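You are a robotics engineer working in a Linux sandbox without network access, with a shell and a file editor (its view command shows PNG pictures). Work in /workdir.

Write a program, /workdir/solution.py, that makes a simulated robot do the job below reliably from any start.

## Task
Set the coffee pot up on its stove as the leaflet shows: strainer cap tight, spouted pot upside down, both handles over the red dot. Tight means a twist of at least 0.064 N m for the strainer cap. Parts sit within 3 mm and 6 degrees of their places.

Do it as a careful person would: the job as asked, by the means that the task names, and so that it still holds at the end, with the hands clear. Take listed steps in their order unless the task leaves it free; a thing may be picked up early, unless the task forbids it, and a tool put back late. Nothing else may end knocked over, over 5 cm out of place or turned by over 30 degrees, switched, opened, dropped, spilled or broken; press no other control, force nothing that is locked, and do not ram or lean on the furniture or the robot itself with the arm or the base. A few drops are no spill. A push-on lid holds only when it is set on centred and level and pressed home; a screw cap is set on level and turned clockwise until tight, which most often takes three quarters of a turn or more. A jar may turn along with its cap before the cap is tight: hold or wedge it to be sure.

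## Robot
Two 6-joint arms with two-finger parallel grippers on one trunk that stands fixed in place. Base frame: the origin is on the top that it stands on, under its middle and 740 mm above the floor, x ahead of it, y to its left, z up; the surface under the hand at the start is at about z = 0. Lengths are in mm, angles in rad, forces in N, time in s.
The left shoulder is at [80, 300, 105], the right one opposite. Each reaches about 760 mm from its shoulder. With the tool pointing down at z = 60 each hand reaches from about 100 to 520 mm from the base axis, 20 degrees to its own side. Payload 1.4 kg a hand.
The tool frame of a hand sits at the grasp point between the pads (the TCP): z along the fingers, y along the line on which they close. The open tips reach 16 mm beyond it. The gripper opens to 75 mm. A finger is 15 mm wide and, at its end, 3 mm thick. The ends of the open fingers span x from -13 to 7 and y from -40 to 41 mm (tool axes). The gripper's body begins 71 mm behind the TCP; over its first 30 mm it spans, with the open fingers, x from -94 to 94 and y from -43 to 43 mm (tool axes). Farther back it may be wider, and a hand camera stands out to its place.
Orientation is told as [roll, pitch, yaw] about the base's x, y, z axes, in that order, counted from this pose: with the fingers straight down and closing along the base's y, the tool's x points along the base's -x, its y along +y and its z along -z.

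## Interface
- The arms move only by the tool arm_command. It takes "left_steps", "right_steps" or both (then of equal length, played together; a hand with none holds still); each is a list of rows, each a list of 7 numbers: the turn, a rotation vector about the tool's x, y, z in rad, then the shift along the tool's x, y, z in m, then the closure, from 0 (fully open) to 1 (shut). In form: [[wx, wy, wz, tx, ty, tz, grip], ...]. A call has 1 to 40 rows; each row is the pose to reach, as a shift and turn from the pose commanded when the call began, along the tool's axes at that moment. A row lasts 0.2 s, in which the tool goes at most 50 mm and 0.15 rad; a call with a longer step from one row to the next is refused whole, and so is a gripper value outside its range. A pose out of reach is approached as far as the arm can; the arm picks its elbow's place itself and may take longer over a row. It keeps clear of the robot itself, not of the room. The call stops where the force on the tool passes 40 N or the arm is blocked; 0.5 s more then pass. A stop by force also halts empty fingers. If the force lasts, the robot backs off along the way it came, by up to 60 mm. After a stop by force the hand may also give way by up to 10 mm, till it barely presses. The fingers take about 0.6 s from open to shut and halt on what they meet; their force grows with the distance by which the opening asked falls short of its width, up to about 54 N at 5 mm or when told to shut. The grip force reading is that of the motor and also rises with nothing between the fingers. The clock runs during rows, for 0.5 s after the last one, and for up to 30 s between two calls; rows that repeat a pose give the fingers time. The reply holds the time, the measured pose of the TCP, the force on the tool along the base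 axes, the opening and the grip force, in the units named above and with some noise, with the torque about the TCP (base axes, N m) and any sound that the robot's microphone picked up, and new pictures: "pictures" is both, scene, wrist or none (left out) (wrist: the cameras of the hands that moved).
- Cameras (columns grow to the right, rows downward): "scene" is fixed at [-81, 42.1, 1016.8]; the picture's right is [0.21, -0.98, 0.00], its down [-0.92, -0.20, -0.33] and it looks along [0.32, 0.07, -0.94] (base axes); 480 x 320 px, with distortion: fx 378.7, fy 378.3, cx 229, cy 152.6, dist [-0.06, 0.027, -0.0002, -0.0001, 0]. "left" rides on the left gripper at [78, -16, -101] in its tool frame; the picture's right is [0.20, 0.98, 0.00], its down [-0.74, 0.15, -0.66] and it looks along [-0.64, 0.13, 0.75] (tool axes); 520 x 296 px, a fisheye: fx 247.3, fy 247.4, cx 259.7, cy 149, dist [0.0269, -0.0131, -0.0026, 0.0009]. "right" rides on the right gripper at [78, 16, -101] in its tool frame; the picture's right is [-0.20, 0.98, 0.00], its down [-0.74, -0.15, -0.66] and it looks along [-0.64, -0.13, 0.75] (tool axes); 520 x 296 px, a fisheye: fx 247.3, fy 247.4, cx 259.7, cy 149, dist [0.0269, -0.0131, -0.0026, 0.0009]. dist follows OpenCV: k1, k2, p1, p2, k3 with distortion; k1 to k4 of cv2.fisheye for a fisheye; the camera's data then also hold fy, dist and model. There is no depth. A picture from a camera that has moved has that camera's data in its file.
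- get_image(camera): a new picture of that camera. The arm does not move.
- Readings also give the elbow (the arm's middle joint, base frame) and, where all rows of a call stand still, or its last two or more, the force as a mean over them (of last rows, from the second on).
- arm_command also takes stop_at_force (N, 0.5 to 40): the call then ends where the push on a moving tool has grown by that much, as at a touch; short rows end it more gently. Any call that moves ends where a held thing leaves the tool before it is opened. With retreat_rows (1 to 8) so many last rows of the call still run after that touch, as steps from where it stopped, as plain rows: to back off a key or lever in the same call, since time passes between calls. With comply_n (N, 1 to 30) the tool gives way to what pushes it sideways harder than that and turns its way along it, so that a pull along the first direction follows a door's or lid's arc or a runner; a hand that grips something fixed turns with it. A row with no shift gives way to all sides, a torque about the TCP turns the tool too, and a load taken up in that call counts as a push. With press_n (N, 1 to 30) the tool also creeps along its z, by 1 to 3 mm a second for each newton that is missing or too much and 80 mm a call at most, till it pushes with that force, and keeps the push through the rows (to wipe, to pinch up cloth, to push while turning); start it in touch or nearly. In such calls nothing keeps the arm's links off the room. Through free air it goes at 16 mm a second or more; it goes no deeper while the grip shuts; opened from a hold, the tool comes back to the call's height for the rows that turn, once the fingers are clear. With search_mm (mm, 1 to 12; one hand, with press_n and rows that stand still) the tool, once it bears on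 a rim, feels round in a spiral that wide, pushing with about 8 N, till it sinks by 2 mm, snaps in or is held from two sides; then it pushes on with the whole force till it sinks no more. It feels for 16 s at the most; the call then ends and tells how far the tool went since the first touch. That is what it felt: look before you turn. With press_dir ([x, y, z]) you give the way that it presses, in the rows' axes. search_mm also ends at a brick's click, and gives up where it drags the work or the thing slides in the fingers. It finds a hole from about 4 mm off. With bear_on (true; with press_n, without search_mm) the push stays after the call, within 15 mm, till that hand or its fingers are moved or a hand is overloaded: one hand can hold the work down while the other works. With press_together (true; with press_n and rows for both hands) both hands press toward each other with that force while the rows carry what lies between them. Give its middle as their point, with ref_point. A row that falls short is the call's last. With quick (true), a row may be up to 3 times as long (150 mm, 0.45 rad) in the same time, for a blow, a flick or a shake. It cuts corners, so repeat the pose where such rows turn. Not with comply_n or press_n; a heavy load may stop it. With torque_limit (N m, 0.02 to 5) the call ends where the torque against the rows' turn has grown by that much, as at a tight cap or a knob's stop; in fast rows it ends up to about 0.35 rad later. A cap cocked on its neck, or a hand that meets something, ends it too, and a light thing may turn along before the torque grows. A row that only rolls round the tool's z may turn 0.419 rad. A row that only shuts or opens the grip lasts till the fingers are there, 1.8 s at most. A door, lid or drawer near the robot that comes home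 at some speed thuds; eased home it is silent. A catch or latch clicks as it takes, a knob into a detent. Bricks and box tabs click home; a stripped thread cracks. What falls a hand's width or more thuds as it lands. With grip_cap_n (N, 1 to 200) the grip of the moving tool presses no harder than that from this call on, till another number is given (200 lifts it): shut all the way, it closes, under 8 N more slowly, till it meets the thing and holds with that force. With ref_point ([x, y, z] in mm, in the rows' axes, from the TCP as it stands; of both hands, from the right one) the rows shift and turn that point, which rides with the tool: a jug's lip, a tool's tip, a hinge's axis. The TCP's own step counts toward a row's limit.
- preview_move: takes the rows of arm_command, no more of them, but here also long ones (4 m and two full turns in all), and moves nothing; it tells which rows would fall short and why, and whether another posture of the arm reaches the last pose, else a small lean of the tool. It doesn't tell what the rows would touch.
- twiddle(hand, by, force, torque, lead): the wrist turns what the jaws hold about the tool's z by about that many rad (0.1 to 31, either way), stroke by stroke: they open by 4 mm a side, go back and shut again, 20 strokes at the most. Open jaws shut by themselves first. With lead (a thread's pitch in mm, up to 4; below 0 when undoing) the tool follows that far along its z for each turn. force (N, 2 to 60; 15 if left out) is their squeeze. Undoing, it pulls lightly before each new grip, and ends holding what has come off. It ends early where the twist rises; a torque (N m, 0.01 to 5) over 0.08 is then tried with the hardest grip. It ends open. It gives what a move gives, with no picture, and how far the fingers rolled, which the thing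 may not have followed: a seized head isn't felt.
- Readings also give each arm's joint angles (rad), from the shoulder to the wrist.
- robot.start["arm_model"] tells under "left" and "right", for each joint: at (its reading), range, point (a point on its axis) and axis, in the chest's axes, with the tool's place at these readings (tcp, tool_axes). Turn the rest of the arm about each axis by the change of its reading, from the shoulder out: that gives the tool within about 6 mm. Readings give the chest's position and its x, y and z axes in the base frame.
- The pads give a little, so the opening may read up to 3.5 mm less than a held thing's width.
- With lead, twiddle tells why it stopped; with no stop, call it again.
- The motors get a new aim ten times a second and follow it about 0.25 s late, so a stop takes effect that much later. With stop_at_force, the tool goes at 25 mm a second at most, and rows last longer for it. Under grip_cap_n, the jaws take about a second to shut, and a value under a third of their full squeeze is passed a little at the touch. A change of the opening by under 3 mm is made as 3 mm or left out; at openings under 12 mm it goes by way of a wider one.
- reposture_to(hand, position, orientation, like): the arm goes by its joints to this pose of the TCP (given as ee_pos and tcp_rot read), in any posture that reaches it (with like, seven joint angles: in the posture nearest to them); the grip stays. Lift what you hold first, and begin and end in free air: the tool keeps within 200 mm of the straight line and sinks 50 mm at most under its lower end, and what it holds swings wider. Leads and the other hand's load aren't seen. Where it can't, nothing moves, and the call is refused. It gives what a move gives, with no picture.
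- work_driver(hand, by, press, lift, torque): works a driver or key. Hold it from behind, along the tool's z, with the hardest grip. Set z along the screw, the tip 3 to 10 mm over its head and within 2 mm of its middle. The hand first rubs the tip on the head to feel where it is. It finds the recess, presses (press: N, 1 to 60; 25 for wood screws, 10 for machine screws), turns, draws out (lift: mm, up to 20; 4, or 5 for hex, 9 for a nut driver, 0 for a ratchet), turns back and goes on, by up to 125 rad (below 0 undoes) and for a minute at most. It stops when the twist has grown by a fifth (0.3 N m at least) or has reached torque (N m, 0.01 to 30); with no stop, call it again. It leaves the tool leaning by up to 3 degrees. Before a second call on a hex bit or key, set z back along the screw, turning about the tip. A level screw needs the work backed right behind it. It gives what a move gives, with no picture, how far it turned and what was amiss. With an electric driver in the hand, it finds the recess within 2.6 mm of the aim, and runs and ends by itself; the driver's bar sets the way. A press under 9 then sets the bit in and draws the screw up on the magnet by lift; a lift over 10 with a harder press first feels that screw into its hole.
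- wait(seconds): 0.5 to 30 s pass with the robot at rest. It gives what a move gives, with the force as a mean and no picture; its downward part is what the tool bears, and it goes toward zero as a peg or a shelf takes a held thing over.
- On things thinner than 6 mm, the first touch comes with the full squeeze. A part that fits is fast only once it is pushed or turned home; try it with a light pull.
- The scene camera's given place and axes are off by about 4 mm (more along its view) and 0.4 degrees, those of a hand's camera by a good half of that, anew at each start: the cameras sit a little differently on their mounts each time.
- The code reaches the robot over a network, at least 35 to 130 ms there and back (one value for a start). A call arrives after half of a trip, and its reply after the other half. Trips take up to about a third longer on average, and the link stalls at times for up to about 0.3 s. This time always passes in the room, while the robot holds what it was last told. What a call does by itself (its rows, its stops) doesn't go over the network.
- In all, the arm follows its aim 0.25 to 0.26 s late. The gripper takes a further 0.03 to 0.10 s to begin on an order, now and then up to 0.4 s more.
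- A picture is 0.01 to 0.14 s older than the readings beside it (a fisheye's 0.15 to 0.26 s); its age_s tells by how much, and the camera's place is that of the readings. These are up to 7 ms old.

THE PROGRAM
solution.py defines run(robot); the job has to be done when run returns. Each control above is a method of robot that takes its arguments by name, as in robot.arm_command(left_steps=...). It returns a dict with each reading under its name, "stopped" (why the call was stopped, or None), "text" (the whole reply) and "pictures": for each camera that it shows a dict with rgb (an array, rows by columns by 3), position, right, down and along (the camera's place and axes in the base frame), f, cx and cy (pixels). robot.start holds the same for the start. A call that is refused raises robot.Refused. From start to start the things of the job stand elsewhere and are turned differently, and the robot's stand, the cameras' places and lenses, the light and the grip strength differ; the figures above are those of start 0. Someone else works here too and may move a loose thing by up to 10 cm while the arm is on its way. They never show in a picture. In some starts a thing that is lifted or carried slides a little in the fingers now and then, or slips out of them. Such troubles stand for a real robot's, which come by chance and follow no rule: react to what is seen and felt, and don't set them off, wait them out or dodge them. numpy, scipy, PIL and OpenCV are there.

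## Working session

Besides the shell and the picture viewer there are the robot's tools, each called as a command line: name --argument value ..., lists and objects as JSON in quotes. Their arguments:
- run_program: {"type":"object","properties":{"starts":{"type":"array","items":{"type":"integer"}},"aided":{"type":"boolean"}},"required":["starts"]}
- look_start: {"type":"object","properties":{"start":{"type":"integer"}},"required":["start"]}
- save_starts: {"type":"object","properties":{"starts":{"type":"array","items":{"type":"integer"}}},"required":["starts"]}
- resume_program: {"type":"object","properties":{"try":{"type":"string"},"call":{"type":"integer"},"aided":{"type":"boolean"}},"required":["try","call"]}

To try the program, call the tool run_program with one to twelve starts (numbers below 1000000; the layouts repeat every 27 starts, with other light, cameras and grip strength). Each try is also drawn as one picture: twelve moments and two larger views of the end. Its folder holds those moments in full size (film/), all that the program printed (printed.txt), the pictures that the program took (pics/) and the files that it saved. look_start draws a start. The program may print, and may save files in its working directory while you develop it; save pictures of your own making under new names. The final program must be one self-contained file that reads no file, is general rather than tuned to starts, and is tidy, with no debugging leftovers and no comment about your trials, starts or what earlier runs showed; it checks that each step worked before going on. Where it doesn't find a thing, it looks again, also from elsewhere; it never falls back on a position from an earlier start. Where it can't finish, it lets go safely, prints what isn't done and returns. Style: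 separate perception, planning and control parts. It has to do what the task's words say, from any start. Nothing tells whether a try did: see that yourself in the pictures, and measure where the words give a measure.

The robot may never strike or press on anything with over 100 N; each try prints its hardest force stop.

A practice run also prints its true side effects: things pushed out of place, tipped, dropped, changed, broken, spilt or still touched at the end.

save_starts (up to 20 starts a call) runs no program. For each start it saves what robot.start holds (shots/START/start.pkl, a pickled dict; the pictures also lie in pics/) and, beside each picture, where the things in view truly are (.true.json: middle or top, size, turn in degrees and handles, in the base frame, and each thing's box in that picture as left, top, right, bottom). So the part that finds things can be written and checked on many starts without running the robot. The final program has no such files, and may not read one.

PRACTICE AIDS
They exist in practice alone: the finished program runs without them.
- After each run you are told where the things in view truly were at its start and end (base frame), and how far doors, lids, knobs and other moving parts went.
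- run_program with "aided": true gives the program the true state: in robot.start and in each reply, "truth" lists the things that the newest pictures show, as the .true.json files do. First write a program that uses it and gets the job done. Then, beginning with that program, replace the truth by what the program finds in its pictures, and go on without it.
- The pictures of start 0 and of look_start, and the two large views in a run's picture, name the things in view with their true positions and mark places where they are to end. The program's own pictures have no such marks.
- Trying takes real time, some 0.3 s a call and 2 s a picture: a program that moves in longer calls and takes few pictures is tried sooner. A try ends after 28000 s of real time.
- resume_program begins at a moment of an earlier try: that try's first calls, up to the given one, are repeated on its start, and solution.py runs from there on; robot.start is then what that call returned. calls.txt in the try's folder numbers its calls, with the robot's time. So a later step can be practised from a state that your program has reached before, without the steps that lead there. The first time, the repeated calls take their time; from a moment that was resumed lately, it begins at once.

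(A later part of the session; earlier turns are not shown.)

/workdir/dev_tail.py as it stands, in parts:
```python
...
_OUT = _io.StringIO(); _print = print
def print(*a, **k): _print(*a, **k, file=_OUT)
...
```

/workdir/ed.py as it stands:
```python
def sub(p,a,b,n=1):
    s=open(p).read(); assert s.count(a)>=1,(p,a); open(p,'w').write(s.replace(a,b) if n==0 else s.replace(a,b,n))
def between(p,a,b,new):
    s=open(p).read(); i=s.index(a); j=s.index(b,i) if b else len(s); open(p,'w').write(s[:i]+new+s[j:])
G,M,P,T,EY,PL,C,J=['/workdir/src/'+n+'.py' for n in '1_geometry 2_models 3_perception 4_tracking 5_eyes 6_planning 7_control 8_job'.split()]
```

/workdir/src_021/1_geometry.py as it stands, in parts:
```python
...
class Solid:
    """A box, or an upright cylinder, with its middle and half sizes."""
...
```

```bash
cd /workdir && cat src/8_job.py
```

```text
# ======================================================================================
# The job: finding everything
# ======================================================================================

class Survey:
    """Finds the things and sees each from close by, which also shows the arms' errors."""

    def __init__(self, crew):
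        self.crew, self.eyes, self.world = crew, crew.eyes, crew.world
        self.mottle = {}
        self.calibrated = set()

    def scan_scene(self, pictures=None):
        pictures = pictures or self.crew.robot.get_image(camera="scene")["pictures"]
        picture = self.eyes.prepare("scene", pictures["scene"])
        if self.eyes.leaflet is None:
            self.eyes.find_leaflet(picture)
        self.eyes.map_table(picture)
        self.eyes.scan(picture, 8)

    def searches(self):
        """Searches from one place after another, and pauses after each."""
        for swing in (0.5, 1.2):
            for hand in HANDS:
                self.crew.park(hand, swing)
            self.scan_scene()
            yield
            self.scan_scene()
            yield
        for hand in HANDS:
            for tool in lookouts(hand):
                self.crew.park(other_hand(hand))
                if self.crew.space(hand).clearance(tool) > 25:
                    self.crew.travel(hand, tool, 25, look=True)
                    self.crew.look(hand)
                    self.eyes.scan(self.crew.last_picture, 15)
                    yield

    def calibrate(self, hand):
        """Looks at the stove from several sides."""
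        if hand not in self.calibrated and "stove" in self.eyes.confirmed:
            self.calibrated.add(hand)
            for turn in (0, 1.2, -1.2):
                self.crew.view(hand, "stove", turn, 35)

    def confirm(self, name):
        """Sees a find from close by, or gives it up."""
        for hand, turn in itertools.product(self.crew.hands_by_distance(name), (0, 1.0)):
            self.calibrate(hand)
            if self.crew.view(hand, name, turn, 35 if name == "stove" else 25):
                self.eyes.confirmed.add(name)
                if name in CANS:
                    self.mottle[name] = self.eyes.unevenness(self.crew.last_picture, name)
                return
        self.eyes.forget(name)

    def tell_cans_apart(self):
        if all(self.world.parent[name] is None for name in CANS) and self.mottle["pot"] > self.mottle["boiler"]:
            places = [self.world.pose_of(name) for name in CANS]
            for name, place in zip(CANS, places[::-1]):
                self.world.put(name, None, place, on_table(3, 0.25))
            self.mottle = dict(zip(CANS, sorted(self.mottle.values(), reverse=True)))

    def complete(self):
        """Goes on until every thing is confirmed."""
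        searches = self.searches()
        while len(self.eyes.confirmed) < len(THINGS):
            if next(searches, True):
                missing = ", ".join(name for name in THINGS if name not in self.eyes.confirmed)
                raise Trouble(f"could not find the {missing}")
            finds = [name for name in self.world.things() if name not in self.eyes.confirmed]
            for name in sorted(finds, key=lambda name: (name != "stove", self.crew.hands_by_distance(name))):
                self.confirm(name)
        self.tell_cans_apart()
        for hand in HANDS:
            self.calibrate(hand)


# ======================================================================================
# The job: handling the parts
# ======================================================================================

IN_THE_FINGERS = spread_of(0.2, 0.2, 0.004, 0.003)
RETRY_OFFSETS = [(0, 0), (0, 0), (1.3, 0), (-1.3, 0), (0, 1.3), (0, -1.3)]

# The boiler's handle nearly outweighs it: let go with the handle up, it would rock over the posts.
HANDLE_DIP = radians(2)


class Handling:
    """Picks parts up, and sets them on the stove or on the table."""

    def __init__(self, crew, stack):
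        self.crew, self.eyes, self.world, self.stack = crew, crew.eyes, crew.world, stack

    def is_holding(self, hand):
        name = self.world.held_by(hand)
        return name is not None and self.crew.arms[hand].opening > PARTS[name].width - 5

    def check_hold(self, hand):
        if not self.is_holding(hand):
            raise Trouble(f"the {self.world.held_by(hand)} is no longer in the fingers")

    def expect(self, hand, name):
        """Looks for a part, which has to show itself or by what it carries."""
        if not self.crew.look(hand, name) & set(self.world.with_riders(name)):
            raise Missing(name)

    def bring(self, name, setbacks):
        """Takes a part to its seat, or to a spot from which it can be taken there."""
        seat = self.stack.seat_of(name)
        transfer, is_direct = TransferPlanner(self.eyes, name, setbacks).plan(seat)
        turn = pose(rotation=rot_z(yaw_of(inverse(seat) @ transfer.goal)) @ rot_y(HANDLE_DIP * (name == "boiler")))
        needs_only_turning = is_direct and self.stack.is_seated(name)
        self.crew.park(other_hand(transfer.hand))
        self.reach_for(name, transfer.hand, transfer.hold)
        self.grip(name, transfer.hand)
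        if needs_only_turning:
            self.seat(name, transfer.hand, turn, 2.5)
            return
        self.lift(name, transfer.hand)
        checkpoint(self, name + " held", transfer=transfer, turn=turn)
        if is_direct:
            self.put_on(name, transfer.hand, turn)
        else:
            self.put_down(name, transfer.hand, transfer.goal)

    # --- picking up

    def reach_for(self, name, hand, hold):
        """Brings the open fingers round a part, looking on the way."""
        arm, planned = self.crew.arms[hand], self.world.pose_of(name)

        def grasp():
            return level(self.world.pose_of(name)) @ hold

        def check():
            self.expect(hand, name)
            change = inverse(planned) @ self.world.pose_of(name)
            if norm(change[:3, 3]) > 15 or abs(yaw_of(change)) > 0.3:
                raise Trouble(f"the {name} has been moved")

        top = max(carry(self.world.pose_of(rider), (0, 0, THINGS[rider].height))[2]
                  for rider in self.world.with_riders(name))
        just_above = top - planned[2, 3] - PARTS[name].tip_height + 14
        self.crew.travel(hand, backed_off(grasp(), TransferPlanner.HOVER), look=True)
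        check()
        arm.go(backed_off(grasp(), just_above), CARRYING, look=True)
        check()
        arm.go(grasp(), look=True)
        check()
        self.home_in(hand, grasp, name)

    def home_in(self, hand, target, name):
        arm = self.crew.arms[hand]
        for tolerance in (1.3, 1.5, 1.8, 2.2):
            if norm(arm.tool[:3, 3] - target()[:3, 3]) > tolerance:
                arm.go(target(), look=True)
                self.crew.look(hand, name)

    def grip(self, name, hand):
        arm, width = self.crew.arms[hand], PARTS[name].width
        self.world.hand_over(name, hand)
        arm.set_opening(width + 6, 2)
        arm.set_opening(width - 10, 4, pictures="wrist")
        self.world.loosen(name, spread_of(1.2, 0.4, 0.015, 0.03))
        if abs(arm.opening - width) > 4.5:
            raise Trouble(f"the fingers did not close on the {name}")
        self.crew.look(hand, name)

    def lift(self, name, hand):
        arm = self.crew.arms[hand]
        height = self.stack.miss_of(name)[2, 3]
        is_on_stove = norm(self.stack.miss_of(name)[:2, 3]) < 30
        arm.go(raised(arm.tool, PARTS[name].entry + 10 - height if is_on_stove else TransferPlanner.LIFT), look=True)
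        self.check_hold(hand)
        self.world.loosen(name, 2 * IN_THE_FINGERS)
        self.crew.look(hand, name)

    # --- putting on the stove

    def tool_for(self, name, turn, height):
        """The pose of the tool that holds a part over its seat."""
        return raised(self.stack.seat_of(name), height) @ turn @ inverse(self.world.value[name])

    def look_at_work(self, name, hand):
        """Looks at a held part and its seat. Returns the things that were seen."""
        self.check_hold(hand)
        return self.crew.look(hand, name, PARTS[name].base)

    def put_on(self, name, hand, turn):
        part = PARTS[name]
        self.crew.travel(hand, self.tool_for(name, turn, part.entry + 14), look=True)
        self.world.loosen(name, 2 * IN_THE_FINGERS)
        seen = self.look_at_work(name, hand)
        if name not in seen:
            raise Trouble(f"the {name} cannot be made out in the fingers")
        if not seen & set(self.world.with_riders(part.base)):
            raise Missing(part.base)
        self.crew.travel(hand, self.tool_for(name, turn, part.entry + 8), 5, look=True)
        self.look_at_work(name, hand)
        self.seat(name, hand, turn, part.entry + 3)

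    def seat(self, name, hand, turn, height):
        """Centres a held part at a height, lowers it, and lets go; tries again where it catches."""
        for offset in RETRY_OFFSETS:
            aim = turn @ pose((*offset, 0))
            self.align(name, hand, aim, height)
            if self.lower(name, hand, aim, height):
                self.leave_on_stove(name, hand)
                return
        raise Trouble(f"the {name} does not go onto its seat")

    def align(self, name, hand, aim, height):
        """Holds a part at a height over its seat, and corrects until it is centred."""
        for attempt in range(7):
            self.crew.arms[hand].go(self.tool_for(name, aim, height), is_free=height > PARTS[name].entry, look=True)
            self.look_at_work(name, hand)
            miss = inverse(aim) @ self.stack.miss_of(name)
            if norm(miss[:2, 3]) < 0.6 + 0.15 * attempt and abs(yaw_of(miss)) < 0.015 and miss[2, 3] < height + 2.5:
                return

    def lower(self, name, hand, aim, start):
        """Lowers a part onto its seat in steps. Tells whether it got there."""
        first = max(start - 8, -1.5)
        for height in np.linspace(first, -1.5, int((first + 11) / 13) + 1):
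            self.crew.arms[hand].go(self.tool_for(name, aim, height), is_free=False, look=True)
            self.world.loosen(name, IN_THE_FINGERS)
            self.stack.nudge()
            self.look_at_work(name, hand)
            if self.stack.miss_of(name)[2, 3] > max(height, 0) + 4:
                return False
        miss = self.stack.miss_of(name)
        handle_dip = -miss[2, 0]
        return miss[2, 3] < PARTS[name].guided and (name != "boiler" or handle_dip > HANDLE_DIP / 4)

    def leave_on_stove(self, name, hand):
        self.world.hand_over(name, PARTS[name].base)
        self.stack.nudge()
        self.let_go(name, hand)
        self.world.loosen(name, spread_of(1.0, 3, 0.04, 0.02))
        self.stack.settle(name)
        self.expect(hand, name)

    # --- putting down

    def put_down(self, name, hand, place):
        arm = self.crew.arms[hand]
        self.crew.travel(hand, raised(place, TransferPlanner.LIFT) @ inverse(self.world.value[name]), look=True)
        self.check_hold(hand)
        self.world.loosen(name, 2 * IN_THE_FINGERS)
        self.crew.look(hand, name)
        for height in (6, -2):
            arm.go(raised(place, height) @ inverse(self.world.value[name]), is_free=height > 0)
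        self.drop_from_mind(name, 3)
        self.let_go(name, hand)
        self.expect(hand, name)

    def drop_from_mind(self, name, doubt):
        """Takes a part to stand on the table, under where it was last."""
        place = self.world.pose_of(name)
        self.world.put(name, None, upright(*place[:2, 3], 0, yaw_of(place)), on_table(doubt, 0.03 * doubt))

    def let_go(self, name, hand):
        """Opens the fingers and rises clear of the part."""
        arm = self.crew.arms[hand]
        arm.set_opening(PARTS[name].width + 6, 4)
        arm.set_opening(FULL_OPENING, 2)
        self.rise(hand)

    def rise(self, hand):
        """Goes straight up, as far as the arm can, until the fingers are over all that is near them."""
        arm, space = self.crew.arms[hand], self.crew.space(hand)
        tops = [solid.outline()[:, 2].max() for name in self.world.things() if name not in self.world.with_riders(hand)
                for solid in self.eyes.solids_of(name) if norm(solid.frame[:2, 3] - arm.tool[:2, 3]) < 70]
        heights = np.linspace(max(max(tops, default=0) + 12 - space.lowest_point(arm.tool), 5), 0, 8)
        height = next((height for height in heights if space.joints(raised(arm.tool, height)) is not None), 0)
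        arm.go(raised(arm.tool, height), look=True)


# ======================================================================================
# The job: screwing the cap down
# ======================================================================================

PRESS = 27.0
TIGHT = 0.075
THREAD_ANGLE = 2 * pi * THREAD_LENGTH / THREAD_PITCH
LONG_STEP, SHORT_STEP = 0.3, 0.08


class Screwing:
    """Turns the cap in strokes. Pressing down keeps basket and boiler from turning along.

    The cap is tight once the twist stands TIGHT (N m) above what the free thread and the
    joints' friction gave at the same point of the strokes before.
    """

    def __init__(self, handling):
        self.handling, self.crew, self.world, self.stack = handling, handling.crew, handling.world, handling.stack
        self.turned = 0.0
        self.free_twists = []
        self.hard_steps = 0

    def hold(self, stroke, yaw):
        return pose(self.world.pose_of("cap")[:3, 3]) @ hold_on("cap", yaw, stroke.lean)

    def tighten(self):
        stroke = plan_stroke(self.crew.eyes, self.crew.nearest_hand("cap"))
        hand, arm = stroke.hand, self.crew.arms[stroke.hand]
        self.free_twists, self.hard_steps = [], 0
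        self.crew.park(other_hand(hand))
        self.crew.travel(hand, raised(self.hold(stroke, stroke.yaws[0]), 25), look=True)
        self.look(hand)
        arm.go(self.hold(stroke, stroke.yaws[0]), look=True)
        for _ in range(int(1.7 * THREAD_ANGLE / (stroke.yaws[0] - stroke.yaws[-1])) + 1):
            self.look(hand)
            self.grip(stroke)
            self.turn(stroke)
            arm.relax()
            arm.set_opening(FULL_OPENING, 4)
            if self.stack.is_cap_tight:
                break
            arm.follow([self.hold(stroke, yaw) for yaw in stroke.yaws[::-1]], CARRYING, look=True)
        self.handling.rise(hand)
        self.look(hand)
        if not self.stack.is_cap_tight:
            raise Trouble("the cap does not come tight")

    def look(self, hand):
        """Checks the count of the turns against how far the cap is seen to have sunk."""
        self.handling.expect(hand, "cap")
        gap = self.stack.miss_of("cap")[2, 3]
        if abs(gap) > 1.8:
            self.stack.is_cap_tight = self.stack.is_cap_tight and gap < 0
            self.stack.cap_sunk = np.clip(self.stack.cap_sunk - gap, 0, THREAD_LENGTH)
            self.turned = THREAD_ANGLE * self.stack.cap_sunk / THREAD_LENGTH

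    def grip(self, stroke):
        arm, width = self.crew.arms[stroke.hand], PARTS["cap"].width
        self.handling.home_in(stroke.hand, partial(self.hold, stroke, stroke.yaws[0]), "cap")
        arm.set_opening(width + 6, 2)
        arm.set_opening(width - 10, 4)
        if abs(arm.opening - width) > 4.5:
            raise Trouble("the fingers did not close on the cap")

    def next_step(self):
        """Long steps along the thread, short ones at its end and where the twist is high."""
        return SHORT_STEP if self.hard_steps else np.clip(THREAD_ANGLE + 0.06 - self.turned, SHORT_STEP, LONG_STEP)

    def turn(self, stroke):
        """One stroke, step by step."""
        arm, axis = self.crew.arms[stroke.hand], pose(self.world.pose_of("cap")[:3, 3])
        gripped, angle, twists = inverse(axis) @ arm.tool, 0.0, []
        while not self.stack.is_cap_tight and angle + self.next_step() < stroke.yaws[0] - stroke.yaws[-1] + 0.01:
            step = self.next_step()
            twist = arm.press_along([axis @ upright(z=-THREAD_PITCH * a / (2 * pi), yaw=-a) @ gripped
                                     for a in np.linspace(angle, angle + step, 2 + int(step / 0.07))], PRESS)
            angle += step
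            self.count(step)
            before = [free for at, free in self.free_twists if abs(at - angle) < 1.2 * LONG_STEP]
            if twist > (np.median(before) if before else 0.08) + TIGHT:
                self.hard_steps += 1
            else:
                self.hard_steps = 0
                twists.append((angle, twist))
            self.stack.is_cap_tight = self.hard_steps >= (2 if self.turned > THREAD_ANGLE else 6)
        self.free_twists += twists
        self.world.loosen("cap", spread_of(0.1, 0.4, 0.002, 0))
        self.world.loosen("boiler", spread_of(0.8, 0.1, 0.004, 0.05))

    def count(self, angle):
        self.turned += angle
        sunk = THREAD_LENGTH * min(self.turned / THREAD_ANGLE, 1)
        self.world.value["cap"][2, 3] -= sunk - self.stack.cap_sunk
        self.stack.cap_sunk = sunk


# ======================================================================================
# The job: its steps
# ======================================================================================

ATTEMPTS = 7


class Job:
    def __init__(self, robot):
        self.crew = Crew(robot)
        self.world, self.eyes, self.stack = self.crew.world, self.crew.eyes, Stack(self.crew.world)
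        self.survey, self.handling = Survey(self.crew), Handling(self.crew, self.stack)
        self.screwing = Screwing(self.handling)
        self.setbacks = 0
        self.done = []

    def place(self, name):
        """Brings a part until it is in place; the handles have to be the truer the fewer tries it took."""
        for degrees in (3, 3, 4, 4.5):
            if self.stack.is_in_place(name, degrees):
                return
            self.handling.bring(name, self.setbacks)
        if not self.stack.is_in_place(name, 5):
            raise Trouble(f"the {name} does not sit in its place")

    def tighten_cap(self):
        if not self.stack.cap_sunk:
            self.place("cap")
        if not self.stack.is_cap_tight:
            self.screwing.tighten()

    def straighten(self, name):
        """Looks at a can until it is clear where its handle points, and puts it right if it is off."""
        nearest = self.crew.nearest_hand(name)
        self.world.loosen(name, spread_of(0, 0, 0, 0.04))
        for hand, turn in itertools.product((nearest, other_hand(nearest)), (0, 0.8, -0.8)):
            if self.crew.view(hand, name, turn, 20) and self.world.doubt(name, "stove")[5, 5] < radians(0.6) ** 2:
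                self.place(name)
                return
        raise Missing(name)

    def steps(self):
        return {"the burner in its ring": partial(self.place, "burner"),
                "the boiler on the posts": partial(self.place, "boiler"),
                "the basket in the boiler": partial(self.place, "basket"),
                "the cap tight": self.tighten_cap,
                "the boiler's handle over the dot": partial(self.straighten, "boiler"),
                "the pot on top": partial(self.place, "pot"),
                "the pot's handle over the dot": partial(self.straighten, "pot")}

    def free_hands(self):
        """Puts down what a hand holds, and brings both hands up from the things."""
        for hand, arm in self.crew.arms.items():
            name = self.world.held_by(hand)
            if name and self.handling.is_holding(hand):
                self.handling.rise(hand)
                self.handling.put_down(name, hand, spot_for_held(self.eyes, hand))
            elif name:
                self.handling.drop_from_mind(name, 40)
                self.eyes.confirmed.discard(name)
            if arm.closure > 0:
                arm.relax()
                arm.set_opening(FULL_OPENING, 4)
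            if self.crew.space(hand).clearance(arm.tool) < ROUTE_MARGIN + 3:
                self.handling.rise(hand)

    def attempt(self, step):
        """Does a step; after a setback, frees the hands, finds what is lost and does it again."""
        for self.setbacks in range(ATTEMPTS):
            try:
                self.free_hands()
                self.survey.complete()
                step()
                self.stack.settle()
                return
            except Trouble as trouble:
                print("Setback:", trouble)
                if isinstance(trouble, Missing):
                    self.doubt(trouble.name)
        raise Trouble("there were too many setbacks")

    def doubt(self, name):
        if self.world.parent[name] not in HANDS:
            self.eyes.confirmed.discard(name)

    def run(self):
        self.survey.scan_scene(self.crew.robot.start["pictures"])
        try:
            for words, step in self.steps().items():
                checkpoint(self, words)
                self.attempt(step)
                self.done.append(words)
        except Trouble:
            print("Not done:", "; ".join(words for words in self.steps() if words not in self.done))
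        try:
            self.free_hands()
            for hand in HANDS:
                self.crew.park(hand)
        except Trouble as trouble:
            print("The hands may not be clear:", trouble)


def run(robot):
    Job(robot).run()
```

```bash
cd /workdir && cat dev_tail.py build.sh sm.py pl.sh dry.sh && ./build.sh dev && tail -5 solution.py && cat t_dry.py
```

```text
# ---------------------------------------------------------------- development harness
import pickle as _pk, traceback as _tb, copy as _cp, sys as _sys
np.set_printoptions(precision=2, suppress=True, linewidth=200)
import io as _io
_OUT = _io.StringIO(); _print = print
def print(*a, **k): _print(*a, **k, file=_OUT)
_LOG = []; _S = {'n': 0, 'truth': {}}
def _truth(t):
    n = t['name'].split()[-1]; a = np.radians(t['yaw']); o = {'boiler': -30, 'pot': -14.5, 'stove': -21.5}.get(n, 0)
    return n, np.array([t['centre'][0] + o * cos(a), t['centre'][1] + o * sin(a), t['foot_top_z'][0], t['yaw'], t['tilt']])
def _where():
    f = _sys._getframe(2); out = []
    while f:
        if isinstance(f.f_locals.get('self'), (Job, Survey, Handling, Screwing)) and f.f_code.co_name[0] != '_': out.append(f.f_code.co_name)
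        f = f.f_back
    return '<'.join(out[:3])
class _Robot:
    def __init__(s, r): s.r = r; s.start = r.start; s.Refused = r.Refused
    def __getattr__(s, name):
        def call(**k):
            try: o = getattr(s.r, name)(**k)
            except s.Refused as x: print('#%d REFUSED' % _S['n'], name, x); raise
            _S['n'] += 1
            e = {'n': _S['n'], 'call': name, 'args': k, 'where': _where(), 'reply': {a: b for a, b in o.items() if a not in ('pictures', 'arm_model')}}
            if o.get('pictures'):
                e['pics'] = {c: {**p, 'rgb': cv2.imencode('.png', np.asarray(p['rgb']))[1].tobytes()} for c, p in o['pictures'].items()}
            if 'job' in _S: e['cmd'] = {h: a.commanded for h, a in _S['job'].crew.arms.items()}
            _LOG.append(e)
            if o.get('truth'): _S['truth'] = dict(_truth(t) for t in o['truth'] if 'foot_top_z' in t)
            txt = o.get('text', '')
            snd = [l for l in txt.splitlines() if 'sound' in l.lower() or 'heard' in l.lower()]
            if o.get('stopped') or snd: print('#%d' % _S['n'], 'STOP/SOUND', o.get('stopped'), snd, e['where'])
            return o
        return call
_SKIP = ('robot', 'eyes', 'world', 'lag', 'reply', 'crew', 'arms', 'survey', 'handling', 'screwing', 'last_picture', 'stack')
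def _objects(job):
    o = {'job': job, 'world': job.world, 'eyes': job.eyes, 'survey': job.survey, 'handling': job.handling, 'screwing': job.screwing, 'crew': job.crew, 'stack': job.stack}
    for h, a in job.crew.arms.items(): o[h] = a; o[h + ' lag'] = a.lag
    return o
def checkpoint(_, label, **more):
    more = {k: (tuple(v) if isinstance(v, tuple) else v) for k, v in more.items()}
    print('#%d checkpoint' % _S['n'], label, *(['%s lean %.2f merit %.0f' % (more['transfer'][1], to_polar('left', more['transfer'][2])[4], more['transfer'][0])] if 'transfer' in more else []))
    _LOG.append({'n': _S['n'], 'call': 'checkpoint', 'label': label, 'more': more,
                 'state': _cp.deepcopy({n: {k: v for k, v in o.__dict__.items() if k not in _SKIP} for n, o in _objects(_S['job']).items()})})
def restore(job, path, n):
    e = [e for e in _pk.load(open(path, 'rb')) if e['call'] == 'checkpoint' and e['n'] == n][-1]; _S['n'] = n
    for name, o in _objects(job).items(): o.__dict__.update(e['state'].get(name, {}))
    for a in job.crew.arms.values(): a.reply = {}
    return e
_fit0, _look0, _init0, _follow0, _press0 = Eyes.fit, Crew.look, Job.__init__, Arm.follow, Arm.press_along
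def _fit(s, name, *a, **k):
    f = _fit0(s, name, *a, **k)
    if f: _S.setdefault('fits', []).append('%s %.2f/%d/%.0f' % (name[:3], f.support, f.count, f.surprise))
    return f
def _look(s, hand, *first):
    _S['fits'] = []; w = s.world
    before = _cp.deepcopy(w.__dict__)
    r = _look0(s, hand, *first)
    _LOG.append({'n': _S['n'], 'call': 'look', 'hand': hand, 'first': first, 'before': before, 'after': _cp.deepcopy({k_: v for k_, v in w.__dict__.items() if k_ != 'covariance'}), 'opening': dict(s.eyes.opening), 'leaflet': s.eyes.leaflet, 'seen': r, 'confirmed': set(s.eyes.confirmed)})
    extra = ''; T = _S['truth']
    for name in first[:1]:
        if name in PARTS and PARTS[name].base in w.things() and w.parent[name] is not None:
            m = _S['job'].stack.miss_of(name)
            if norm(m[:2, 3]) < 25:
                extra = ' MISS %s y%.1f t%.1f' % (m[:3, 3].round(1), np.degrees(yaw_of(m)) * THINGS[name].has_yaw, np.degrees(-m[2, 0] if name == 'boiler' else tilt_of(m))); b = PARTS[name].base
                if name in T and b in T and 'stove' in T:
                    extra += ' true %s y%.0f t%.0f' % ((rot_z(-radians(T['stove'][3])) @ (T[name][:3] - T[b][:3]) - (0, 0, PARTS[name].seat)).round(1), wrap(radians(T[name][3] - T['stove'][3])) * 57.3 * THINGS[name].has_yaw, T[name][4])
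    print('#%d %s %s %s |' % (_S['n'], _where().replace('expect<', '').split('<')[0], hand[0], ','.join(first)), ' '.join(_S['fits']), ('NOT SEEN %s' % (set(first) - r)) if set(first) - r else '', extra)
    return r
def _init(s, robot): _init0(s, robot); _S['job'] = s
def _follow(s, tools, *a, **k):
    q = s.world.joints_at(s.hand, tools[-1]); r = _follow0(s, tools, *a, **k)
    if _VERBOSE: print('#%d   move %s' % (_S['n'], s.hand[0]), 'to', tools[-1][:3, 3].round(0), 'err', (s.tool[:3, 3] - tools[-1][:3, 3]).round(1), 'dq', ((s.joints - q) * 1000).round(0), 'w%.1f' % s.opening)
    return r
def _press(s, tools, push):
    r = _press0(s, tools, push); J = jacobian(s.hand, s.joints); J[:3] /= 1000
    W = np.linalg.solve(J.T, JOINT_STIFFNESS * (s.joints - joints_for(s.hand, s.commanded) - s.lag.expected(0)))
    print('#%d   press twist %.2f lag-twist %.2f F' % (_S['n'], r, W[5]), s.reply[s.hand + '_wrist_force'], 'err', (s.tool[:3, 3] - tools[-1][:3, 3]).round(1))
    return r
Eyes.fit, Crew.look, Job.__init__, Arm.follow, Arm.press_along = _fit, _look, _init, _follow, _press
_tinit = Trouble.__init__
def _trouble(s, *a):
    Exception.__init__(s, *a); print('#%d TROUBLE' % _S['n'], a, '<'.join(f.name for f in _tb.extract_stack()[::-1][1:7]))
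Trouble.__init__ = _trouble
_VERBOSE = False
_run0 = run
def run(robot):
    try: (globals().get('experiment') or _run0)(_Robot(robot))
    except Exception: print(_tb.format_exc())
    finally:
        _pk.dump(_LOG, open('log.pkl', 'wb'))
        print('END', _S['job'].done[-1:] if 'job' in _S else ''); open('log.txt', 'w').write(_OUT.getvalue())
        _print('END', _S['job'].done[-1:] if 'job' in _S else '', _OUT.getvalue().count('TROUBLE'), 'troubles', 'CRASH' * ('Traceback' in _OUT.getvalue()))
#!/bin/bash
# ./build.sh final | dev [experiment.py]
cd /workdir
if [ "$1" = final ]; then cat src/[0-9]_*.py | grep -v '^ *checkpoint(' > solution.py
else cat src/[0-9]_*.py dev_tail.py $2 > solution.py; fi
python3 -c "import ast;ast.parse(open('solution.py').read())" && wc -l solution.py
# summary of runs: python3 sm.py first [last]
import sys,glob,re,os
a=int(sys.argv[1]); b=int(sys.argv[2]) if len(sys.argv)>2 else 9999
for d in sorted(glob.glob('/workdir/runs/*_start*'),key=lambda d:int(d.split('/')[-1].split('_')[0])):
    n=int(d.split('/')[-1].split('_')[0])
    if not a<=n<=b: continue
    t=open(d+('/log.txt' if os.path.exists(d+'/log.txt') else '/printed.txt')).read().splitlines()
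    print('==',d.split('/')[-1],'layout',int(d.split('start')[-1])%27,t[-1] if t else '')
    last=None;k=0
    for l in t:
        if re.search('TROUBLE|STOP/SOUND|REFUSED|Traceback|Error|Not done|may not',l):
            key=re.sub(r'#\d+','',l)
            if key!=last and k<14: print('   ',l[:190]); k+=1
            last=key
    print('    ',' '.join(l.replace('checkpoint ','').replace(' held','').replace(' lean ',':').replace(' merit ','/') for l in t if ' held ' in l and 'checkpoint' in l))
#!/bin/bash
# pl.sh RUN_START from to : print log lines
r=${1%%_*}; s=${1##*_}; d=$(printf "/workdir/runs/%03d_start%s" $r $s); f=$d/log.txt; [ -f $f ] || f=$d/printed.txt
awk -v a=$2 -v b=$3 '{ if ($1 ~ /^#/) n=substr($1,2)+0; if (n>=a && n<=b && NF) print }' $f | sed 's/look_at_work/law/; s/  */ /g' | cut -c1-${4:-170}
export OMP_NUM_THREADS=1; a=("$@"); n=$(( (${#a[@]}+1)/2 ))
(python3 t_dry.py ${a[@]:0:$n} > v/d1.txt 2>&1 &  python3 t_dry.py ${a[@]:$n} > v/d2.txt 2>&1; wait); cat v/d1.txt v/d2.txt | grep -v '^ *$' | cut -c1-230
2278 solution.py
    except Exception: print(_tb.format_exc())
    finally:
        _pk.dump(_LOG, open('log.pkl', 'wb'))
        print('END', _S['job'].done[-1:] if 'job' in _S else ''); open('log.txt', 'w').write(_OUT.getvalue())
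        _print('END', _S['job'].done[-1:] if 'job' in _S else '', _OUT.getvalue().count('TROUBLE'), 'troubles', 'CRASH' * ('Traceback' in _OUT.getvalue()))
exec(open("lib.py").read())
import time,sys,os
def checkpoint(h,label,**k):
    if 'transfer' in k: t=k['transfer']; OUT.append('%s:%s%.2f/%.0f'%(label[:3],t.hand[0],to_polar('left',t.hold)[4],t.merit))
class R:
    Refused=KeyError
def follow(s,tools,speed,is_free=True,look=False):
    q=s.waypoints(tools); s.world.joints[s.hand]=q[-1]
def set_opening(s,o,rows=3,**k):
    n=s.world.held_by(s.hand) or ('cap' if o==PARTS['cap'].width-10 else None)
    s.eyes.opening[s.hand]=max(o,PARTS[n].width-1) if n else o; s.closure=1-o/75
def press(s,tools,push):
    s.world.joints[s.hand]=s.waypoints(tools)[-1]; return .22 if JOB.screwing.turned+.1>THREAD_ANGLE else .05
Arm.follow,Arm.set_opening,Arm.press_along,Arm.relax=follow,set_opening,press,lambda s:None
def look(s,hand,*w):
    s.world.covariance*=0.01; return set(w)
Crew.look=look
Eyes.unevenness=lambda s,p,n:1.*(n=='boiler')
v0=Crew.view
def view(s,h,n,*a):
    r=v0(s,h,n,*a)
    if r is None: OUT.append('(noview %s %s)'%(h[0],n[:3]))
    return r
Crew.view=view
ps0=plan_stroke
def plan_stroke(e,p):
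    s=ps0(e,p); OUT.append('[screw %s l%.2f %d]'%(s.hand[0],s.lean,len(s.yaws))); return s
r0=Space.route
def why(s,tool):
    q=s.joints(tool,-1); b=arm_balls(s.hand,q,s.fingers,tool); d=s.solids.distances(b[2:,:3])-s.berths-b[2:,3]; i,j=np.unravel_index(d.argmin(),d.shape)
    return '%s c%.0f (solid %d/%d at %s ball %d: %.0f)'%(to_polar(s.hand,tool)[:5].round(2),s.clearance(tool),i,len(d),s.solids.frames[i,:3,3].round(),j+2,d.min())
def route(s,a,b,m=ROUTE_MARGIN):
    try:
        t0=time.time(); r=r0(s,a,b,m)
        if time.time()-t0>.7: OUT.append('{%.1fs}'%(time.time()-t0))
        return r
    except Trouble:
        t='\n    route %s m%d %s -> %s\n'%(s.hand,m,why(s,a),why(s,b))
        if t not in OUT: OUT.append(t)
        raise
Space.route=route
def print2(*a):
    t='\n    !!'+' '.join(map(str,a))[:70]+'\n'
    if t not in OUT: OUT.append(t)
P=print; print=print2
for i in map(int,sys.argv[1:]):
    s,T=shot(i); OUT=[]
    for k in (27,54):
        if os.path.exists(f'shots/{i+k}'): T={**shot(i+k)[1],**T}
    r=R(); r.start=s; JOB=job=Job(r); t0=time.time()
    pic=job.eyes.prepare('scene',s['pictures']['scene'])
    job.eyes.find_leaflet(pic); job.eyes.map_table(pic)
    for n in THINGS: job.world.put(n,None,upright(*T[n][:2],0,T[n][2]),on_table(1,.01))
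    job.survey.scan_scene=lambda *a:None
    job.run()
    P('%2d st(%3d,%4d) %.0fs'%(i,*T['stove'][:2],time.time()-t0),{k:v.round(1).tolist() for k,v in T.items()} if os.environ.get('V') else '',' '.join(OUT),flush=True)
```

run_program --starts '[0,1,2,3,4,5]' --aided true

```text
start 0: the program crashed; ended at 612 s after 227 calls; force stops 0; side effects: none; picture: runs/025_start0/film.png
truly, at the start (base frame, mm): spirit stove middle [192.0, 37.0, 34.0], turned -153.0 degrees; brass burner middle [121.0, -139.0, 12.0], turned -110.0 degrees; water boiler middle [306.0, 482.0, 30.0], turned 114.0 degrees; coffee basket middle [293.0, 298.0, 34.0], turned 109.0 degrees; spouted pot middle [334.0, -28.0, 30.0], turned 87.0 degrees; strainer cap middle [400.0, 223.0, 6.0], turned 168.0 degrees; leaflet middle [624.0, 47.0, 133.0], turned -81.0 degrees
truly, at the end (base frame, mm): spirit stove middle [192.0, 37.0, 34.0], turned -153.0 degrees; brass burner middle [210.0, 48.0, 28.0], turned 67.0 degrees; water boiler middle [183.0, 34.0, 86.0], turned -154.0 degrees; coffee basket middle [209.0, 47.0, 100.0], turned 44.0 degrees; spouted pot middle [197.0, 40.0, 149.0], turned -152.0 degrees; strainer cap middle [209.0, 47.0, 130.0], turned -179.0 degrees
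Traceback (most recent call last):
  File "solution.py", line 2276, in run
    _pk.dump(_LOG, open('log.pkl', 'wb'))
    ~~~~~~~~^^^^^^^^^^^^^^^^^^^^^^^^^^^^^
_pickle.PicklingError: Can't pickle <class '<run_path>.Solid'>: import of module '<run_path>' failed

start 1: the program crashed; ended at 692 s after 274 calls; force stops 0; side effects: none; picture: runs/025_start1/film.png
truly, at the start (base frame, mm): spirit stove middle [143.0, 92.0, 34.0], turned 98.0 degrees; brass burner middle [341.0, -121.0, 12.0], turned -50.0 degrees; water boiler middle [291.0, 65.0, 30.0], turned 70.0 degrees; coffee basket middle [266.0, 242.0, 34.0], turned 114.0 degrees; spouted pot middle [171.0, -64.0, 30.0], turned 165.0 degrees; strainer cap middle [442.0, 293.0, 6.0], turned -19.0 degrees; leaflet middle [612.0, 154.0, 133.0], turned -87.0 degrees
truly, at the end (base frame, mm): spirit stove middle [143.0, 92.0, 34.0], turned 98.0 degrees; water boiler middle [142.0, 96.0, 56.0], turned 98.0 degrees; coffee basket middle [143.0, 89.0, 88.0], turned 36.0 degrees; spouted pot middle [263.0, 94.0, 30.0], turned 73.0 degrees; strainer cap middle [140.0, 113.0, 107.0], turned -140.0 degrees
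Traceback (most recent call last):
  File "solution.py", line 2276, in run
    _pk.dump(_LOG, open('log.pkl', 'wb'))
    ~~~~~~~~^^^^^^^^^^^^^^^^^^^^^^^^^^^^^
_pickle.PicklingError: Can't pickle <class '<run_path>.Solid'>: import of module '<run_path>' failed

start 2: the program crashed; ended at 649 s after 265 calls; force stops 0; side effects: none; picture: runs/025_start2/film.png
truly, at the start (base frame, mm): spirit stove middle [200.0, -3.0, 34.0], turned -29.0 degrees; brass burner middle [382.0, 7.0, 12.0], turned 130.0 degrees; water boiler middle [265.0, 200.0, 30.0], turned 175.0 degrees; coffee basket middle [434.0, 244.0, 34.0], turned -159.0 degrees; spouted pot middle [361.0, -299.0, 30.0], turned -157.0 degrees; strainer cap middle [309.0, 412.0, 6.0], turned -91.0 degrees; leaflet middle [606.0, 40.0, 133.0], turned -89.0 degrees
truly, at the end (base frame, mm): spirit stove middle [200.0, -3.0, 34.0], turned -29.0 degrees; brass burner middle [181.0, 8.0, 28.0], turned 101.0 degrees; water boiler middle [205.0, -8.0, 86.0], turned -32.0 degrees; coffee basket middle [179.0, 8.0, 100.0], turned 123.0 degrees; spouted pot middle [192.0, 1.0, 149.0], turned -28.0 degrees; strainer cap middle [179.0, 8.0, 132.0], turned 18.0 degrees
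Traceback (most recent call last):
  File "solution.py", line 2276, in run
    _pk.dump(_LOG, open('log.pkl', 'wb'))
    ~~~~~~~~^^^^^^^^^^^^^^^^^^^^^^^^^^^^^
_pickle.PicklingError: Can't pickle <class '<run_path>.Solid'>: import of module '<run_path>' failed

start 3: the program crashed; ended at 605 s after 232 calls; force stops 1, the hardest at 40 N; side effects: none; picture: runs/025_start3/film.png
truly, at the start (base frame, mm): spirit stove middle [357.0, 209.0, 34.0], turned -119.0 degrees; brass burner middle [321.0, -8.0, 12.0], turned -66.0 degrees; water boiler middle [120.0, 145.0, 30.0], turned -69.0 degrees; coffee basket middle [196.0, 342.0, 34.0], turned -144.0 degrees; spouted pot middle [262.0, -189.0, 30.0], turned -119.0 degrees; strainer cap middle [346.0, 411.0, 6.0], turned 28.0 degrees; leaflet middle [569.0, 206.0, 133.0], turned -88.0 degrees
truly, at the end (base frame, mm): spirit stove middle [360.0, 210.0, 34.0], turned -117.0 degrees; brass burner middle [370.0, 229.0, 28.0], turned -93.0 degrees; water boiler middle [445.0, 367.0, 46.0], turned 72.0 degrees; coffee basket middle [432.0, 336.0, 49.0], turned 171.0 degrees; spouted pot middle [262.0, -189.0, 30.0], turned -119.0 degrees; strainer cap middle [421.0, 322.0, 17.0], turned -46.0 degrees; leaflet middle [569.0, 206.0, 133.0], turned -88.0 degrees
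Traceback (most recent call last):
  File "solution.py", line 2276, in run
    _pk.dump(_LOG, open('log.pkl', 'wb'))
    ~~~~~~~~^^^^^^^^^^^^^^^^^^^^^^^^^^^^^
_pickle.PicklingError: Can't pickle <class '<run_path>.Solid'>: import of module '<run_path>' failed

start 4: the program crashed; ended at 421 s after 212 calls; force stops 0; side effects: none; picture: runs/025_start4/film.png
truly, at the start (base frame, mm): spirit stove middle [101.0, -118.0, 34.0], turned 176.0 degrees; brass burner middle [319.0, -102.0, 12.0], turned -10.0 degrees; water boiler middle [272.0, 188.0, 30.0], turned -138.0 degrees; coffee basket middle [501.0, 218.0, 34.0], turned 147.0 degrees; spouted pot middle [340.0, -229.0, 30.0], turned 65.0 degrees; strainer cap middle [305.0, 307.0, 6.0], turned -69.0 degrees; leaflet middle [531.0, -104.0, 133.0], turned -89.0 degrees
truly, at the end (base frame, mm): spirit stove middle [101.0, -118.0, 34.0], turned 176.0 degrees; brass burner middle [122.0, -119.0, 28.0], turned -15.0 degrees; water boiler middle [92.0, -119.0, 86.0], turned 178.0 degrees; coffee basket middle [122.0, -120.0, 100.0], turned 70.0 degrees; spouted pot middle [340.0, -229.0, 30.0], turned 65.0 degrees; strainer cap middle [122.0, -120.0, 136.0], turned 103.0 degrees; leaflet middle [531.0, -104.0, 133.0], turned -89.0 degrees
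Traceback (most recent call last):
  File "solution.py", line 2276, in run
    _pk.dump(_LOG, open('log.pkl', 'wb'))
    ~~~~~~~~^^^^^^^^^^^^^^^^^^^^^^^^^^^^^
_pickle.PicklingError: Can't pickle <class '<run_path>.Solid'>: import of module '<run_path>' failed

start 5: the program crashed; ended at 504 s after 183 calls; force stops 0; side effects: none; picture: runs/025_start5/film.png
truly, at the start (base frame, mm): spirit stove middle [194.0, 89.0, 34.0], turned -9.0 degrees; brass burner middle [384.0, 0.0, 12.0], turned 99.0 degrees; water boiler middle [281.0, 234.0, 30.0], turned -68.0 degrees; coffee basket middle [339.0, 73.0, 34.0], turned -171.0 degrees; spouted pot middle [372.0, -147.0, 30.0], turned 119.0 degrees; strainer cap middle [231.0, 357.0, 6.0], turned -48.0 degrees; leaflet middle [574.0, 61.0, 133.0], turned -98.0 degrees
truly, at the end (base frame, mm): spirit stove middle [194.0, 89.0, 34.0], turned -9.0 degrees; water boiler middle [202.0, 89.0, 86.0], turned -6.0 degrees; coffee basket middle [241.0, -68.0, 27.0], turned 138.0 degrees; spouted pot middle [372.0, -147.0, 30.0], turned 119.0 degrees; strainer cap middle [231.0, 357.0, 6.0], turned -48.0 degrees
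Traceback (most recent call last):
  File "solution.py", line 2276, in run
    _pk.dump(_LOG, open('log.pkl', 'wb'))
    ~~~~~~~~^^^^^^^^^^^^^^^^^^^^^^^^^^^^^
_pickle.PicklingError: Can't pickle <class '<run_path>.Solid'>: import of module '<run_path>' failed
```

```bash
cd /workdir && python3 - <<'E'
from ed import *
sub('dev_tail.py',"if k not in _SKIP} for n, o in","if k not in _SKIP and k != 'fixtures'} for n, o in")
sub('dev_tail.py',"'label': label, 'more': more,","'label': label, 'more': more, 'fixtures': [(f.frame, f.half, f.is_round) for f in _S['job'].eyes.fixtures],")
sub('dev_tail.py',"    for a in job.crew.arms.values(): a.reply = {}\n","    for a in job.crew.arms.values(): a.reply = {}\n    job.eyes.fixtures = [Solid(*f) for f in e['fixtures']]\n")
sub('dev_tail.py',"""        _pk.dump(_LOG, open('log.pkl', 'wb'))
        print('END', _S['job'].done[-1:] if 'job' in _S else ''); open('log.txt', 'w').write(_OUT.getvalue())
""","""        print('END', _S['job'].done[-1:] if 'job' in _S else ''); open('log.txt', 'w').write(_OUT.getvalue())
        _pk.dump(_LOG, open('log.pkl', 'wb'))
""")
E
./build.sh dev; ls runs/025_start3 runs/025_start3/film; ls runs/025_start3/pics | wc -l; head -5 runs/025_start3/calls.txt | cut -c1-200; grep -n -i "stop" runs/025_start3/calls.txt | cut -c1-200
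```

```text
2279 solution.py
runs/025_start3:
calls.txt
film
film.png
log.pkl
pics
printed.txt
solution.py

runs/025_start3/film:
00_0s.png
01_46s.png
02_85s.png
03_144s.png
04_206s.png
05_324s.png
06_404s.png
07_468s.png
08_500s.png
09_519s.png
10_559s.png
11_605s.png
344
1 1.6 s reposture_to
2 4.4 s arm_command
3 5.2 s reposture_to
4 8.0 s arm_command
5 8.0 s get_image
```

View /workdir/runs/025_start3/film.png

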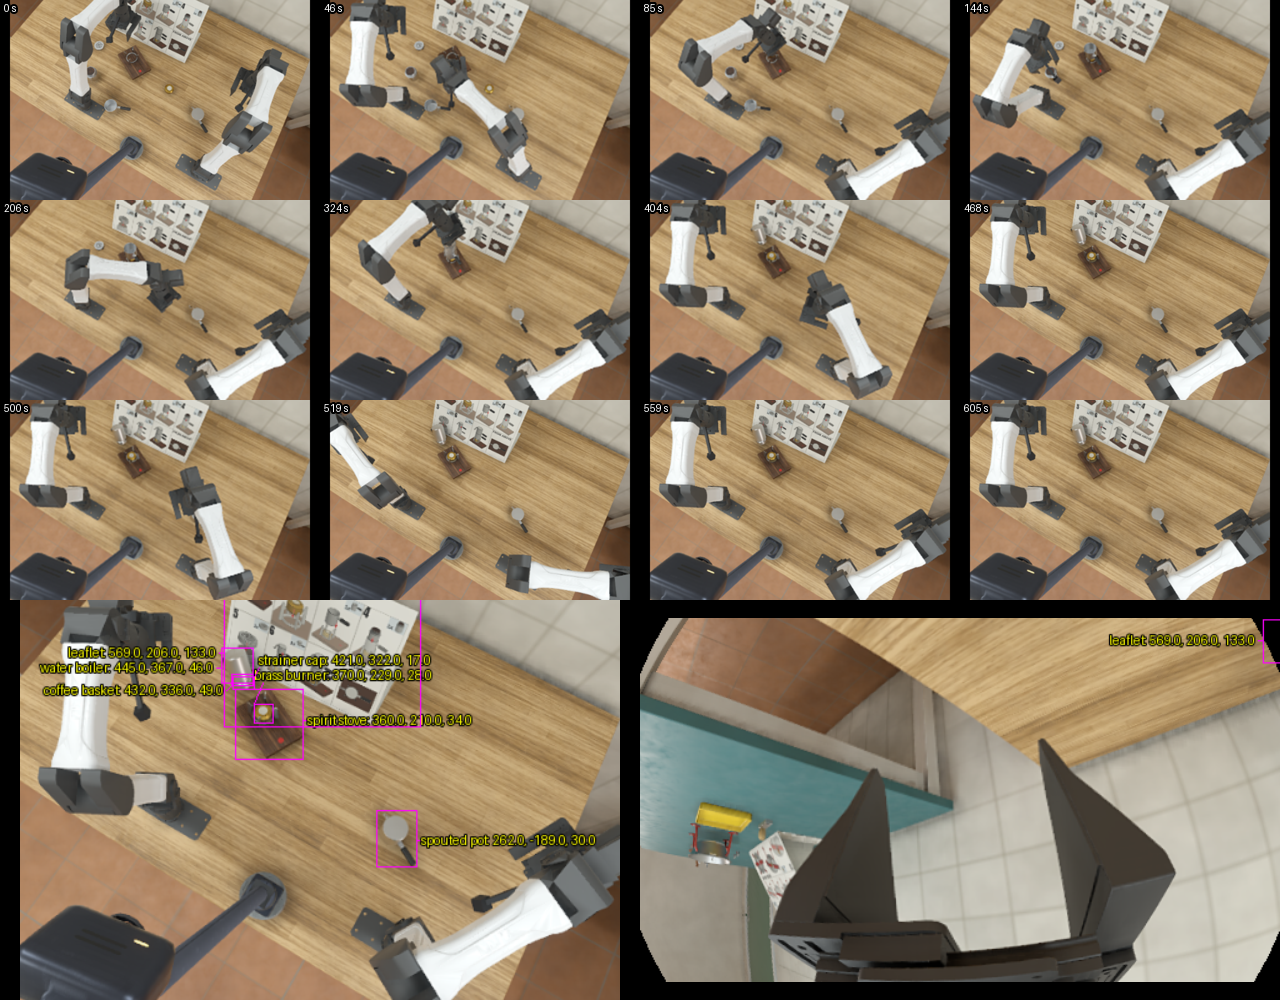

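run_program --starts '[1,2,3,4,5]' --aided true

```text
start 1: the program ran to its end; ended at 445 s after 184 calls; force stops 0; side effects: none; picture: runs/026_start1/film.png
truly, at the start (base frame, mm): spirit stove middle [143.0, 92.0, 34.0], turned 98.0 degrees; brass burner middle [341.0, -121.0, 12.0], turned -50.0 degrees; water boiler middle [291.0, 65.0, 30.0], turned 70.0 degrees; coffee basket middle [266.0, 242.0, 34.0], turned 114.0 degrees; spouted pot middle [171.0, -64.0, 30.0], turned 165.0 degrees; strainer cap middle [442.0, 293.0, 6.0], turned -19.0 degrees; leaflet middle [612.0, 154.0, 133.0], turned -87.0 degrees
truly, at the end (base frame, mm): spirit stove middle [143.0, 92.0, 34.0], turned 98.0 degrees; water boiler middle [164.0, 88.0, 55.0], turned 56.0 degrees; coffee basket middle [145.0, 365.0, 33.0], turned -16.0 degrees; spouted pot middle [171.0, -64.0, 30.0], turned 165.0 degrees; strainer cap middle [442.0, 293.0, 6.0], turned -19.0 degrees
END ['the boiler on the posts'] 8 troubles

start 2: the program ran to its end; ended at 927 s after 381 calls; force stops 0; side effects: none; picture: runs/026_start2/film.png
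truly, at the start (base frame, mm): spirit stove middle [200.0, -3.0, 34.0], turned -29.0 degrees; brass burner middle [382.0, 7.0, 12.0], turned 130.0 degrees; water boiler middle [265.0, 200.0, 30.0], turned 175.0 degrees; coffee basket middle [434.0, 244.0, 34.0], turned -159.0 degrees; spouted pot middle [361.0, -299.0, 30.0], turned -157.0 degrees; strainer cap middle [309.0, 412.0, 6.0], turned -91.0 degrees; leaflet middle [606.0, 40.0, 133.0], turned -89.0 degrees
truly, at the end (base frame, mm): spirit stove middle [200.0, -3.0, 34.0], turned -29.0 degrees; brass burner middle [181.0, 8.0, 28.0], turned 101.0 degrees; water boiler middle [207.0, -7.0, 86.0], turned -29.0 degrees; coffee basket middle [180.0, 7.0, 100.0], turned 132.0 degrees; spouted pot middle [193.0, 0.0, 149.0], turned -28.0 degrees; strainer cap middle [155.0, -75.0, 6.0], turned 135.0 degrees
END ["the pot's handle over the dot"] 4 troubles

start 3: the program ran to its end; ended at 557 s after 213 calls; force stops 0; side effects: none; picture: runs/026_start3/film.png
truly, at the start (base frame, mm): spirit stove middle [357.0, 209.0, 34.0], turned -119.0 degrees; brass burner middle [321.0, -8.0, 12.0], turned -66.0 degrees; water boiler middle [120.0, 145.0, 30.0], turned -69.0 degrees; coffee basket middle [196.0, 342.0, 34.0], turned -144.0 degrees; spouted pot middle [262.0, -189.0, 30.0], turned -119.0 degrees; strainer cap middle [346.0, 411.0, 6.0], turned 28.0 degrees; leaflet middle [569.0, 206.0, 133.0], turned -88.0 degrees
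truly, at the end (base frame, mm): spirit stove middle [357.0, 209.0, 34.0], turned -119.0 degrees; brass burner middle [367.0, 227.0, 28.0], turned -95.0 degrees; water boiler middle [353.0, 200.0, 86.0], turned -119.0 degrees; coffee basket middle [367.0, 226.0, 100.0], turned 135.0 degrees; spouted pot middle [360.0, 214.0, 149.0], turned -119.0 degrees; leaflet middle [569.0, 206.0, 133.0], turned -88.0 degrees
END ["the pot's handle over the dot"] 1 troubles

start 4: the program ran to its end; ended at 526 s after 260 calls; force stops 0; side effects: none; picture: runs/026_start4/film.png
truly, at the start (base frame, mm): spirit stove middle [101.0, -118.0, 34.0], turned 176.0 degrees; brass burner middle [319.0, -102.0, 12.0], turned -10.0 degrees; water boiler middle [272.0, 188.0, 30.0], turned -138.0 degrees; coffee basket middle [501.0, 218.0, 34.0], turned 147.0 degrees; spouted pot middle [340.0, -229.0, 30.0], turned 65.0 degrees; strainer cap middle [305.0, 307.0, 6.0], turned -69.0 degrees; leaflet middle [531.0, -104.0, 133.0], turned -89.0 degrees
truly, at the end (base frame, mm): spirit stove middle [101.0, -118.0, 34.0], turned 176.0 degrees; brass burner middle [122.0, -119.0, 28.0], turned -15.0 degrees; water boiler middle [92.0, -119.0, 86.0], turned 177.0 degrees; coffee basket middle [121.0, -120.0, 100.0], turned 68.0 degrees; spouted pot middle [340.0, -229.0, 30.0], turned 65.0 degrees; strainer cap middle [121.0, -120.0, 136.0], turned 95.0 degrees; leaflet middle [531.0, -104.0, 133.0], turned -89.0 degrees
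END ['the basket in the boiler'] 9 troubles

start 5: the program ran to its end; ended at 935 s after 339 calls; force stops 0; side effects: none; picture: runs/026_start5/film.png
truly, at the start (base frame, mm): spirit stove middle [194.0, 89.0, 34.0], turned -9.0 degrees; brass burner middle [384.0, 0.0, 12.0], turned 99.0 degrees; water boiler middle [281.0, 234.0, 30.0], turned -68.0 degrees; coffee basket middle [339.0, 73.0, 34.0], turned -171.0 degrees; spouted pot middle [372.0, -147.0, 30.0], turned 119.0 degrees; strainer cap middle [231.0, 357.0, 6.0], turned -48.0 degrees; leaflet middle [574.0, 61.0, 133.0], turned -98.0 degrees
truly, at the end (base frame, mm): spirit stove middle [163.0, 29.0, 34.0], turned -8.0 degrees; water boiler middle [170.0, 27.0, 86.0], turned -9.0 degrees; coffee basket middle [140.0, 32.0, 100.0], turned -127.0 degrees; spouted pot middle [338.0, -170.0, 25.0], turned 100.0 degrees; strainer cap middle [140.0, 32.0, 130.0], turned 180.0 degrees
END ["the boiler's handle over the dot"] 9 troubles
```

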